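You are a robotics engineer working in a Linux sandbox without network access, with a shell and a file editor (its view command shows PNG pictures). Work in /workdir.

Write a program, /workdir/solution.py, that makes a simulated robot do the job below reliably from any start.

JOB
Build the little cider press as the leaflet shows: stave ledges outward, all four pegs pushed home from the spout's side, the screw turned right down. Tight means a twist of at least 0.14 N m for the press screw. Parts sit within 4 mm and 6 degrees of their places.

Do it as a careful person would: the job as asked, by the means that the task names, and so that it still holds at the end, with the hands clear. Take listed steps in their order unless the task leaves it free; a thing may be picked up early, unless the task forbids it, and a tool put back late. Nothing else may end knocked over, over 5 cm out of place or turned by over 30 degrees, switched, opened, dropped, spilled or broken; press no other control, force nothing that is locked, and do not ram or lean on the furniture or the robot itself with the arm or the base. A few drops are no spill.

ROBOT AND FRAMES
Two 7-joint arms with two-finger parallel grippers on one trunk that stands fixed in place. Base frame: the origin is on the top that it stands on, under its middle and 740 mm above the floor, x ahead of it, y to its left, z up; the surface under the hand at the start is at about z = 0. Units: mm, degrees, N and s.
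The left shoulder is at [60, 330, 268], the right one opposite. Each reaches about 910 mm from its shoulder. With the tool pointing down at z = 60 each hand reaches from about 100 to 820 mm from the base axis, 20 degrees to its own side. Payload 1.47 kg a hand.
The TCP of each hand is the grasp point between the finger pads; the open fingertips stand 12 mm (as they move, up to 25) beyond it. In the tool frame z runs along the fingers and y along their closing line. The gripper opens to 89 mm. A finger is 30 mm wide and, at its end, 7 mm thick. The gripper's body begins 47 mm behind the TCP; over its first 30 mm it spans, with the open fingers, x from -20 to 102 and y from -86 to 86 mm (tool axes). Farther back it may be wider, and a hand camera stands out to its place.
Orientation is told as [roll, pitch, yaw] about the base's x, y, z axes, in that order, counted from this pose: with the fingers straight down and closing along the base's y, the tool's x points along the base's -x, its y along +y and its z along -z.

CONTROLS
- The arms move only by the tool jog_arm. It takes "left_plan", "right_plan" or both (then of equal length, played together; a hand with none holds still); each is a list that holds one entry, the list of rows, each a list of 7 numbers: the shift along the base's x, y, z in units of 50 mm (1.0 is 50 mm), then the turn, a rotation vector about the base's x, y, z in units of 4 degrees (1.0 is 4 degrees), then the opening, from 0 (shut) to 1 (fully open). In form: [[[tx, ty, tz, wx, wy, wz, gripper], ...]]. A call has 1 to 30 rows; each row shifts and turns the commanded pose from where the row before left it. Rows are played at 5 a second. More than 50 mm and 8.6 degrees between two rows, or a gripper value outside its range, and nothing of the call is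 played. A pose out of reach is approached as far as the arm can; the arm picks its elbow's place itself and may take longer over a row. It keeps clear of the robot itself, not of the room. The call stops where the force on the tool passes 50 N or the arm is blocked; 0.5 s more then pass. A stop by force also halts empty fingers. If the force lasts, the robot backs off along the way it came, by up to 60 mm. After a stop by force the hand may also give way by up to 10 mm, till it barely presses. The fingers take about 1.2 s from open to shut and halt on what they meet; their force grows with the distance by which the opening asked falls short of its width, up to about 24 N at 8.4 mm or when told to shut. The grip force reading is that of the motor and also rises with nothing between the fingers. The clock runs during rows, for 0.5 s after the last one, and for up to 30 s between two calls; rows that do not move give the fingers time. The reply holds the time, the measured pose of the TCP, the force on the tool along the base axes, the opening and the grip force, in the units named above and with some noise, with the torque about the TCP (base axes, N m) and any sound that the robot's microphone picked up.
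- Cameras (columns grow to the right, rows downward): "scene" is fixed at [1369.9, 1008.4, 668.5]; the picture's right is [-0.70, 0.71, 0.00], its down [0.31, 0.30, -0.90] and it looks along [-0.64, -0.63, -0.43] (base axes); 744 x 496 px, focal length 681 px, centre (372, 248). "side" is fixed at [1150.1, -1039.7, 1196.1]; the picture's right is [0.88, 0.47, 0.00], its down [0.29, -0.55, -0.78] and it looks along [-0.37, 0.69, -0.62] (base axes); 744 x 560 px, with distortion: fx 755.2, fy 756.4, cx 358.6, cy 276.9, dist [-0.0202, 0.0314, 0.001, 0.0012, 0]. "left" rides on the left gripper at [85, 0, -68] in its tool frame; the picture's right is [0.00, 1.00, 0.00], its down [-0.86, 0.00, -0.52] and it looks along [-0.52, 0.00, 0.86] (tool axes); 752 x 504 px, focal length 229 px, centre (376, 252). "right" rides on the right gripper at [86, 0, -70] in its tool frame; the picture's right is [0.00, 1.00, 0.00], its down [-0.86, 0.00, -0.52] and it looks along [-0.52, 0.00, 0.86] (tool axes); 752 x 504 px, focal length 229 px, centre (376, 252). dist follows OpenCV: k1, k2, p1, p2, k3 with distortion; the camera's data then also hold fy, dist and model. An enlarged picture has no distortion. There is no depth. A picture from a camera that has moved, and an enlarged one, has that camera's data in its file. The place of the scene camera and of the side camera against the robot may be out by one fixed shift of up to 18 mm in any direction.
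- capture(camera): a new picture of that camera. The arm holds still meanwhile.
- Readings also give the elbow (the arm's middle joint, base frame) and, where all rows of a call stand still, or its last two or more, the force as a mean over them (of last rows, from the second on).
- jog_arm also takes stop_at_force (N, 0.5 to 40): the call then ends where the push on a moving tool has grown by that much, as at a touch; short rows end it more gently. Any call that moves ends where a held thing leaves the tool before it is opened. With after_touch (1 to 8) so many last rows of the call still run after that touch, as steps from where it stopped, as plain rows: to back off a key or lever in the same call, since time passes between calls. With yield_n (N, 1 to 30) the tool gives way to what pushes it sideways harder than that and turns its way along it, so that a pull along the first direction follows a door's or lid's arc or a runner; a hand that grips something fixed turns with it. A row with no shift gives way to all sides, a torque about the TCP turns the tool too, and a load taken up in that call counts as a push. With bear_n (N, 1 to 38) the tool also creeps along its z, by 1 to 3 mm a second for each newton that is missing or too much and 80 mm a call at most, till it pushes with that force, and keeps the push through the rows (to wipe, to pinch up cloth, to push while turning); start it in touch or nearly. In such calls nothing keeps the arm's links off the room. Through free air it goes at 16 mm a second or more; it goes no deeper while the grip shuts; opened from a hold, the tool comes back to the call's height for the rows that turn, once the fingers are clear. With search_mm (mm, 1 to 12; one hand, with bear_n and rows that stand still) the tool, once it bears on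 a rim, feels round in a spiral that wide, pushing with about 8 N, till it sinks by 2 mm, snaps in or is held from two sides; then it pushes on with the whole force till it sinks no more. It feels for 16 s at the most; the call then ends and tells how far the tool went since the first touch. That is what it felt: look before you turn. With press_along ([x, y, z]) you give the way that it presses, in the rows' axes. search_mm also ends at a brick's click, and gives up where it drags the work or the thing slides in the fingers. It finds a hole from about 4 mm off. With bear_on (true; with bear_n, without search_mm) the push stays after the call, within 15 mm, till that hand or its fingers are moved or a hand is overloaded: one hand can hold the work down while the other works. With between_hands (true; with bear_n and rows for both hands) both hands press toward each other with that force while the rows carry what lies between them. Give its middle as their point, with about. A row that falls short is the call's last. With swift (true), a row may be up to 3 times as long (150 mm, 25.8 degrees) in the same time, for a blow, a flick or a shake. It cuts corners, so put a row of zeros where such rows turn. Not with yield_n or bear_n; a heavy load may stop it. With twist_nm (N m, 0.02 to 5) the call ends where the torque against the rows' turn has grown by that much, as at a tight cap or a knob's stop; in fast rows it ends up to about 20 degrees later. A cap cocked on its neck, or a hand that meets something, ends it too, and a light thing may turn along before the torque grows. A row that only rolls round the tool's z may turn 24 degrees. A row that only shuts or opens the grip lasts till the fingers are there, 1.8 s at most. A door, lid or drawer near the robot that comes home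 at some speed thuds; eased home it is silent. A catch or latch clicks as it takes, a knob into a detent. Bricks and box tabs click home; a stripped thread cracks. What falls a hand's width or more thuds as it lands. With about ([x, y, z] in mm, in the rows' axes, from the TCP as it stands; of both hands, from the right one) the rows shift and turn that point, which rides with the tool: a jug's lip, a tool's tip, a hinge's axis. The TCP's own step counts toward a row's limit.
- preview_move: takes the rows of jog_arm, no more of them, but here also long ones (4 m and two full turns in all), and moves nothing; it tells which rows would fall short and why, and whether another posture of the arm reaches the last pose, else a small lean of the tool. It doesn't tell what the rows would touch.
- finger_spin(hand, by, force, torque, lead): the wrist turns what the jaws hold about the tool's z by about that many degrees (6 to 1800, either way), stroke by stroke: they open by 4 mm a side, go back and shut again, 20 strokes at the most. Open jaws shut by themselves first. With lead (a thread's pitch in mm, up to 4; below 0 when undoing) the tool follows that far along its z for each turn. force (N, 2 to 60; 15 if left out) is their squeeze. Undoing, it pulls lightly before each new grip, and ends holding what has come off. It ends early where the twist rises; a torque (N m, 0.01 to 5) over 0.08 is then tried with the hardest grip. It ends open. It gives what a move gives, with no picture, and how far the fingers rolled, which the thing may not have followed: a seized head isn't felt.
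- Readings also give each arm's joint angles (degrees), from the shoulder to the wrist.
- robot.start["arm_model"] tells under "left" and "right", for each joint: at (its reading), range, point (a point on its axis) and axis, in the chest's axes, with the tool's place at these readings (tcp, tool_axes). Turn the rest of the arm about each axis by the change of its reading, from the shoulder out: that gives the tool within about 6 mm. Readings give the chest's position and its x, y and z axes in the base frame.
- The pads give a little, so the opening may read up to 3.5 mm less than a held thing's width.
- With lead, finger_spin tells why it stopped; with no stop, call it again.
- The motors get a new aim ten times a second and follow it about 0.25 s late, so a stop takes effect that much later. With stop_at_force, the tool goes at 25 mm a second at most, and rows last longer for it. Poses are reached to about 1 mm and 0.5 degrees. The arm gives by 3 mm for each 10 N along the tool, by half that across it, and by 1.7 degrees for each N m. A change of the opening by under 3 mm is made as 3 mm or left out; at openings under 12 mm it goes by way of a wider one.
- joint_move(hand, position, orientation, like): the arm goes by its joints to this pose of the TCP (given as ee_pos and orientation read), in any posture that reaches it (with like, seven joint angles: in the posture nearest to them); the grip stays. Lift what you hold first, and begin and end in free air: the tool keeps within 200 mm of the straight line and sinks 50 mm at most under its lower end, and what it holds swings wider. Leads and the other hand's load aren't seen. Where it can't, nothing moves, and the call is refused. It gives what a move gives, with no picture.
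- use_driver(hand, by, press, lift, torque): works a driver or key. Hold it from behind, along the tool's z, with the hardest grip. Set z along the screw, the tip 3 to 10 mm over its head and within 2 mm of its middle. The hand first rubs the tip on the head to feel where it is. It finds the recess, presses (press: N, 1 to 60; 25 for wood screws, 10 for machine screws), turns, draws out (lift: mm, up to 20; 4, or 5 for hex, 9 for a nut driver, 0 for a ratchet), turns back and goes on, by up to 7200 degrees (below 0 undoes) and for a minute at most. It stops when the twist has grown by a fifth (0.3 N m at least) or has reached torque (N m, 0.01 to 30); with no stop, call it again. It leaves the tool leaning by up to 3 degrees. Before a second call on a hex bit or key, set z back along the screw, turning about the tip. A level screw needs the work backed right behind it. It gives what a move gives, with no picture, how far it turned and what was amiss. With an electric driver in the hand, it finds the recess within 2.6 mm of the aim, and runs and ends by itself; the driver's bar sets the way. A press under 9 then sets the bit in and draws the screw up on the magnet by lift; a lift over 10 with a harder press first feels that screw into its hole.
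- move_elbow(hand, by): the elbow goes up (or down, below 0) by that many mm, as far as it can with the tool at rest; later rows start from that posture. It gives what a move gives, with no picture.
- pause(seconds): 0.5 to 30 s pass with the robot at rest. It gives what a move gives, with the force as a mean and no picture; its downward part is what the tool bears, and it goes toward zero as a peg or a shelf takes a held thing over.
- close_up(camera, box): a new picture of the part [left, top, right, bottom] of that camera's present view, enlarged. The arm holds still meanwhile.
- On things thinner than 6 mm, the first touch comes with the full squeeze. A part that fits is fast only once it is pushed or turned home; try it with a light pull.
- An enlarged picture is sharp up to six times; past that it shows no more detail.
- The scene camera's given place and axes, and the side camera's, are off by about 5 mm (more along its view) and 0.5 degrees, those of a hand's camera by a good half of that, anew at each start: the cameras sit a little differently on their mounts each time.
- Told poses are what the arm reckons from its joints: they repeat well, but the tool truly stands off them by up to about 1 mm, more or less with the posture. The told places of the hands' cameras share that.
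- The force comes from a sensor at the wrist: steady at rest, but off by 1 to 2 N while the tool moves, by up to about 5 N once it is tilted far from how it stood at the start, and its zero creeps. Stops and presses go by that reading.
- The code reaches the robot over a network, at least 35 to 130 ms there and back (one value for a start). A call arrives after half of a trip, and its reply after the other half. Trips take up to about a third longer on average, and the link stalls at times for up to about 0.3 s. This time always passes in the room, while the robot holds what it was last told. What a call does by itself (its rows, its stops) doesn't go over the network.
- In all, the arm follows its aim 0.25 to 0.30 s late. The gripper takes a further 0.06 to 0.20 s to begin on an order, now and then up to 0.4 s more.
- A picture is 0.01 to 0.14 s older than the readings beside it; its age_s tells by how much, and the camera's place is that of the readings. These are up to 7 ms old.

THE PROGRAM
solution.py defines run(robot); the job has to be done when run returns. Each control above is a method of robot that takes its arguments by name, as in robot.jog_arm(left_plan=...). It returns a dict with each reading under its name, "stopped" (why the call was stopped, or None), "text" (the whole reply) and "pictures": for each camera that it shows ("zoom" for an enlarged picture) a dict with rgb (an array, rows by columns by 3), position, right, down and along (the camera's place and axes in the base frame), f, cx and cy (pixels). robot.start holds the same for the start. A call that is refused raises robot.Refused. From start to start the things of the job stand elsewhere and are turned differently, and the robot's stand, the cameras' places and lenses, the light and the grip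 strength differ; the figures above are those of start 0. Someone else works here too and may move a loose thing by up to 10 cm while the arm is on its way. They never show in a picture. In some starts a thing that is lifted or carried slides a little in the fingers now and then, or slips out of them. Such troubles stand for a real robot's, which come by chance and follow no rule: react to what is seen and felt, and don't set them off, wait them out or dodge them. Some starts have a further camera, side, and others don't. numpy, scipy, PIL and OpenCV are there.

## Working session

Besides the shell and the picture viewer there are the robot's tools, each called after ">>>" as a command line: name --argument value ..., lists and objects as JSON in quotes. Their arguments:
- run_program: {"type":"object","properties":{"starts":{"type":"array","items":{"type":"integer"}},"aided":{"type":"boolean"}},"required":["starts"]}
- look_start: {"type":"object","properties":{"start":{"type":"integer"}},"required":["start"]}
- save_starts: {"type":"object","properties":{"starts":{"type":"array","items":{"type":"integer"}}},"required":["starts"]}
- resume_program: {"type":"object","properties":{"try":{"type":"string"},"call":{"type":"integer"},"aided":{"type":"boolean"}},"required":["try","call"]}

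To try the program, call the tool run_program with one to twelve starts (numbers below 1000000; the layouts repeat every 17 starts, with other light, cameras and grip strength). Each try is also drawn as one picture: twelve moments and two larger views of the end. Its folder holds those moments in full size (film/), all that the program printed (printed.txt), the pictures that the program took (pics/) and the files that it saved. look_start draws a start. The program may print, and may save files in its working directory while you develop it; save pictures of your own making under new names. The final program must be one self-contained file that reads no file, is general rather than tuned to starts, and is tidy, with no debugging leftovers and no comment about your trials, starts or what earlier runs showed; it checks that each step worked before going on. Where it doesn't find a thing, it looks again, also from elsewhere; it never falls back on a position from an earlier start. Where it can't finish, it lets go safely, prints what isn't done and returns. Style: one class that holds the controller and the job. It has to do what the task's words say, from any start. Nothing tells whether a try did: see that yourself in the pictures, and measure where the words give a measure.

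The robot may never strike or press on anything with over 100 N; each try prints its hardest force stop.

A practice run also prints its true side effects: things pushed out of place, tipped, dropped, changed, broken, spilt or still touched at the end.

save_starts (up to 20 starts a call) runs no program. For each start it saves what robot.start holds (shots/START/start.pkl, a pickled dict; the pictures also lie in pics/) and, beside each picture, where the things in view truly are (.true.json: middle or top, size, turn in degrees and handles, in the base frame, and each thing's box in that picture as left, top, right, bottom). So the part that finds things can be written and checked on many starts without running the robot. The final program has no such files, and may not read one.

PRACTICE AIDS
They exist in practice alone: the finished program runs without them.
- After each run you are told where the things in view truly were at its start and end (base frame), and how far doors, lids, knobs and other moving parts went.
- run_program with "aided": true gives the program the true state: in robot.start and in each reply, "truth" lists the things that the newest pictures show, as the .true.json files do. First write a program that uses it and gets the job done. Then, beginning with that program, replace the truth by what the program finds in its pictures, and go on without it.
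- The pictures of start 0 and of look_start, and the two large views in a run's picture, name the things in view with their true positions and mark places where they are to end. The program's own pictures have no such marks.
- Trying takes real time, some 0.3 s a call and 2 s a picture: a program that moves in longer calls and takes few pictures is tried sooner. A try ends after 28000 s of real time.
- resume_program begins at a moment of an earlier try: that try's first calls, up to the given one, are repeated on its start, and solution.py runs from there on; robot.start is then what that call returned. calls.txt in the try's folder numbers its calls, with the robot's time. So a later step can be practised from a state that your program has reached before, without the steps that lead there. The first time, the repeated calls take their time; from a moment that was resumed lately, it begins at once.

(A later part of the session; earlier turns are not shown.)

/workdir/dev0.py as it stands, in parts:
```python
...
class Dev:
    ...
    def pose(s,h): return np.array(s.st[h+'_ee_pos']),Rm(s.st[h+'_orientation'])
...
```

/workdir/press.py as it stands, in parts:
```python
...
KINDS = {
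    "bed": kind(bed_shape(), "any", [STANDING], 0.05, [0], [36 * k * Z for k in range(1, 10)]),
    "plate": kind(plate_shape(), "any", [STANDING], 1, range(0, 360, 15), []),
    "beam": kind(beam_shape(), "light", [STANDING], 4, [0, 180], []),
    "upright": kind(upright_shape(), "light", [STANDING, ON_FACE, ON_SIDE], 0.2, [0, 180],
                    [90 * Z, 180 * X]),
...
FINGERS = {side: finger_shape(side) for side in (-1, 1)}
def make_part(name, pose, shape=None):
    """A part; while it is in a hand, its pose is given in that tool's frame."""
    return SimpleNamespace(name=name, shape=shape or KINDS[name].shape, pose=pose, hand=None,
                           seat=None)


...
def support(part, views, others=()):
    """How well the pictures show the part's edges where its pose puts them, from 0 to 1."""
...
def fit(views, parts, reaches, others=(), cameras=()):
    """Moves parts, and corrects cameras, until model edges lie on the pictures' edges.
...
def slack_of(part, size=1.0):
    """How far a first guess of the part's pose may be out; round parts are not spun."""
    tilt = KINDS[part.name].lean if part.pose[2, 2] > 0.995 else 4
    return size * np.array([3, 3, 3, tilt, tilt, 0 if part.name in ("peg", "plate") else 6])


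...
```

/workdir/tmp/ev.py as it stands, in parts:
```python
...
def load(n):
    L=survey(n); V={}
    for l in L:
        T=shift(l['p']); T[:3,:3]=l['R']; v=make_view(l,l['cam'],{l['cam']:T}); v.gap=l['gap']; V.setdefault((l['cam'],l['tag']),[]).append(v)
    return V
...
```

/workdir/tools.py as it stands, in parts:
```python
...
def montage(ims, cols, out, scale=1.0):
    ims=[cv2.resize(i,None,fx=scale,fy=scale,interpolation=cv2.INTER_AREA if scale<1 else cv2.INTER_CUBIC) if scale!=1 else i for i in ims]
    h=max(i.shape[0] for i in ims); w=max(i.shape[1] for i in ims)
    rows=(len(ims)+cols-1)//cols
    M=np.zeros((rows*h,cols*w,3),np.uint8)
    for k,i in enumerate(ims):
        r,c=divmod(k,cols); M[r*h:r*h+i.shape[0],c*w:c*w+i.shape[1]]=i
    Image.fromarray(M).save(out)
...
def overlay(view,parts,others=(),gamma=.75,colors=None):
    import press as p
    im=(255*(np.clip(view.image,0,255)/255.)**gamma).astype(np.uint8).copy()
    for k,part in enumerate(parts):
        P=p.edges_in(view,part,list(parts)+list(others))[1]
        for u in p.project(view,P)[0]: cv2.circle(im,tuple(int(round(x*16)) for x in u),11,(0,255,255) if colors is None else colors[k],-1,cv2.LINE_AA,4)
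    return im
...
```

```bash
cd /workdir; ./lg 017 336 345 260; python - <<'E'
import re,numpy as np
L=open('/workdir/runs/017_start68/log.txt').read().split('\n')
for i,l in enumerate(L):
    if l.startswith('#  fit insert') and L[i+1:] and 'fit insert' in L[i-3]:
        print(l[13:].replace('  ',' '),'|',' '.join(re.sub(r'\s+',' ',x.split('] [')[0])+']' for x in L[i-1:i+6] if x.startswith('   e')))
E
```

```text
336 l 576.8 [472.9,188.2,216.7] [0.0,0.0,-169.3] F [0.0,-0.51,-0.49] T [0.1,0.07,0.01] g 38.4 
 e [-0.1 -0.6 -0.2] [0. 0. 0.] d [ 0. 0. 50.]
# plate calls 22 missing -0.1
#state 336 upright
# plan upright ([326.6,529.3,2.2],[159.1,0.2,-0.2]) ('left',(0.0),([0.0,0.0,180.8],[180.0,0.0,180.0]),[12]) 0.0
337 joint l 579.8 [255.2,556.2,257.6] [-0.3,0.3,159.3] F [-0.1,-0.8,-0.5] T [0.13,0.01,0.02] g 38.4 
 e [-0.21 0.47 -0.07] [ 0.1 -0.1 0.2] d [-217.6 366.9 40.8]
338 l 581.2 [255.4,556.1,257.6] [-0.3,0.3,159.3] F [-0.08,-0.73,-0.69] T [0.1,0.0,0.01] g 43.6 
 e [-0.01 0.37 -0.07] [ 0.1 -0.1 0.2] d [0. 0. 0.]
340 l 582.7 [326.2,528.6,232.9] [-0.3,0.3,159.3] F [0.62,-0.58,-0.74] T [0.01,0.02,0.02] g 43.6 
 e [ 0.62 -0.4 -0.02] [ 0.1 -0.1 0.2] d [ 70.2 -26.7 -24.7]
# fit inspect upright [ 0.03 0.1 -1.07 0.09 0.04 -0.27] s0.65
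342 l 587.1 [336.1,528.9,160.0] [-69.1,1.2,158.8] F [-0.5,-3.0,4.5] T [-0.14,0.13,0.11] g 74.4 ['stops so far: 1,the hardest at 61 N','row 11: the force on the tool passed its limit at 61 N (the readings are from after the stop); the commanded pose is now the 
 e [ 9.44 -0.26 182.97] [-103.7 39.4 -1.5] d [ 1.1 0.2 -255.9]
 stave [ 0.17 -0.02 -0.17 0.14 -0.18 -0.15] s0.64 bed [ 0.04 -0.15 0.18 -0.01 -0.01 -0.08] s0.70 |  e [-1.09 0.02 -0.74]  e [-0.89 0.42 -1.24]  e [-0.43 0.05 -0.84]
 stave [ 0.23 0.05 0.01 0.11 -0.2 -0.13] s0.64 bed [-0.04 -0.03 0.24 0.  -0.  0.03] s0.70 |  e [ 0.49 -0.59 0.32]  e [ 0.49 -0.39 0.82]  e [ 0.94 -0.12 0.7 ]
 stave [ 0.17 0.03 -0.28 -0.36 -0.23 0.03] s0.70 bed [-0.  -0.04 0.01 -0.  0.01 -0.01] s0.74 |  e [ 0.52 -0.19 0.14]  e [ 0.82 -0.49 -0.16]  e [-0.02 -0.33 -0.21]
 stave [-0.08 0.14 -0.38 -0.08 0.13 -0.09] s0.69 bed [ 0.04 -0.02 0.07 -0.01 -0.  -0. ] s0.72 |  e [0.56 0.38 0.5 ]  e [ 0.96 0.28 -0.1 ]  e [0.4 0.92 0.94]
 stave [-0.01 -0.08 -0.29 0.35 -0.04 -0.11] s0.68 bed [-0.03 -0.06 0.14 -0.  -0.01 0.01] s0.68 |  e [-0.57 0.05 0.63]  e [-0.47 -0.15 -0.07]  e [0.08 0.21 0.13]
 stave [-0.04 0.06 -0.44 -0.52 -0.01 0.12] s0.63 bed [ 0.09 -0.07 0.22 -0.  0.  0. ] s0.71 |  e [-0.08 0.46 0.12]  e [0.42 0.36 0.02]  e [-0.36 -0.02 0.08]
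 stave [ 0.03 -0.1 -0.44 0.15 -0.08 -0.07] s0.65 bed [ 0.01 -0.07 0.06 0.01 0.  -0.05] s0.72 |  e [ 0.68 0.84 -0.95]  e [ 0.78 0.64 -0.45]  e [ 0.11 0.38 -0.81]
 hoop [ 0.03 0.03 0.15 -0.06 0.05 0.02] s0.71 bed [-0.01 -0.06 -0.01 0.  -0.  -0.01] s0.69 |  e [-0.03 -0.02 0.35]  e [-0.13 0.08 0.45]  e [ 0.04 -0.11 -0.06]
 plate [ 0.  -0.04 0.06 0.03 -0.04 -0. ] s0.69 bed [ 0.05 -0.06 0.01 -0.  -0.  0. ] s0.67 |  e [-0.26 -0.02 0.12]  e [-0.16 0.28 0.02]  e [0.3 0.26 0.59]
```

```bash
cd /workdir; cat >> tools.py <<'E'
def loadfit(path):
    import press as p
    from types import SimpleNamespace as NS
    V,(P,O)=pickle.load(open(glob.glob('/workdir/runs/'+path)[0],'rb'))
    views=[NS(**{**v,'image':cv2.GaussianBlur(cv2.imdecode(v['image'],1).astype(np.float32),(0,0),.7)}) for v in V]
    def mk(name,pose,hand):
        q=p.make_part(name,pose,p.FINGERS[1 if pose[1,3]>0 else -1] if name=='finger' else None); q.hand=hand; return q
    parts=[mk(n,b,h) for n,a,h,b in P]
    for q,x in zip(parts,P): q.before=x[1]
    others=[mk(*o) for o in O if not any(o[0]==q.name and np.allclose(o[1],q.pose) for q in parts)]
    return views,parts,others
E
cat > tmp/a.py <<'E'
from tools import *
from press import *
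V,P,O=loadfit('017*/fit0341*')
u=P[0]; ims=[]
for t in (np.eye(4),KINDS['upright'].lookalikes[1]):
    q=make_part('upright',u.pose@t); fit(V,[(q,slack_of(q,.5))],(1,.7,.5,.3),O); print(support(q,V,O))
    ims+=[overlay(v,[q],O) for v in V]
montage(ims,2,'tmp/m1.png',.9)
E
./p tmp/a.py
```

```text
0.6466161542538249
0.6568114365334919
```

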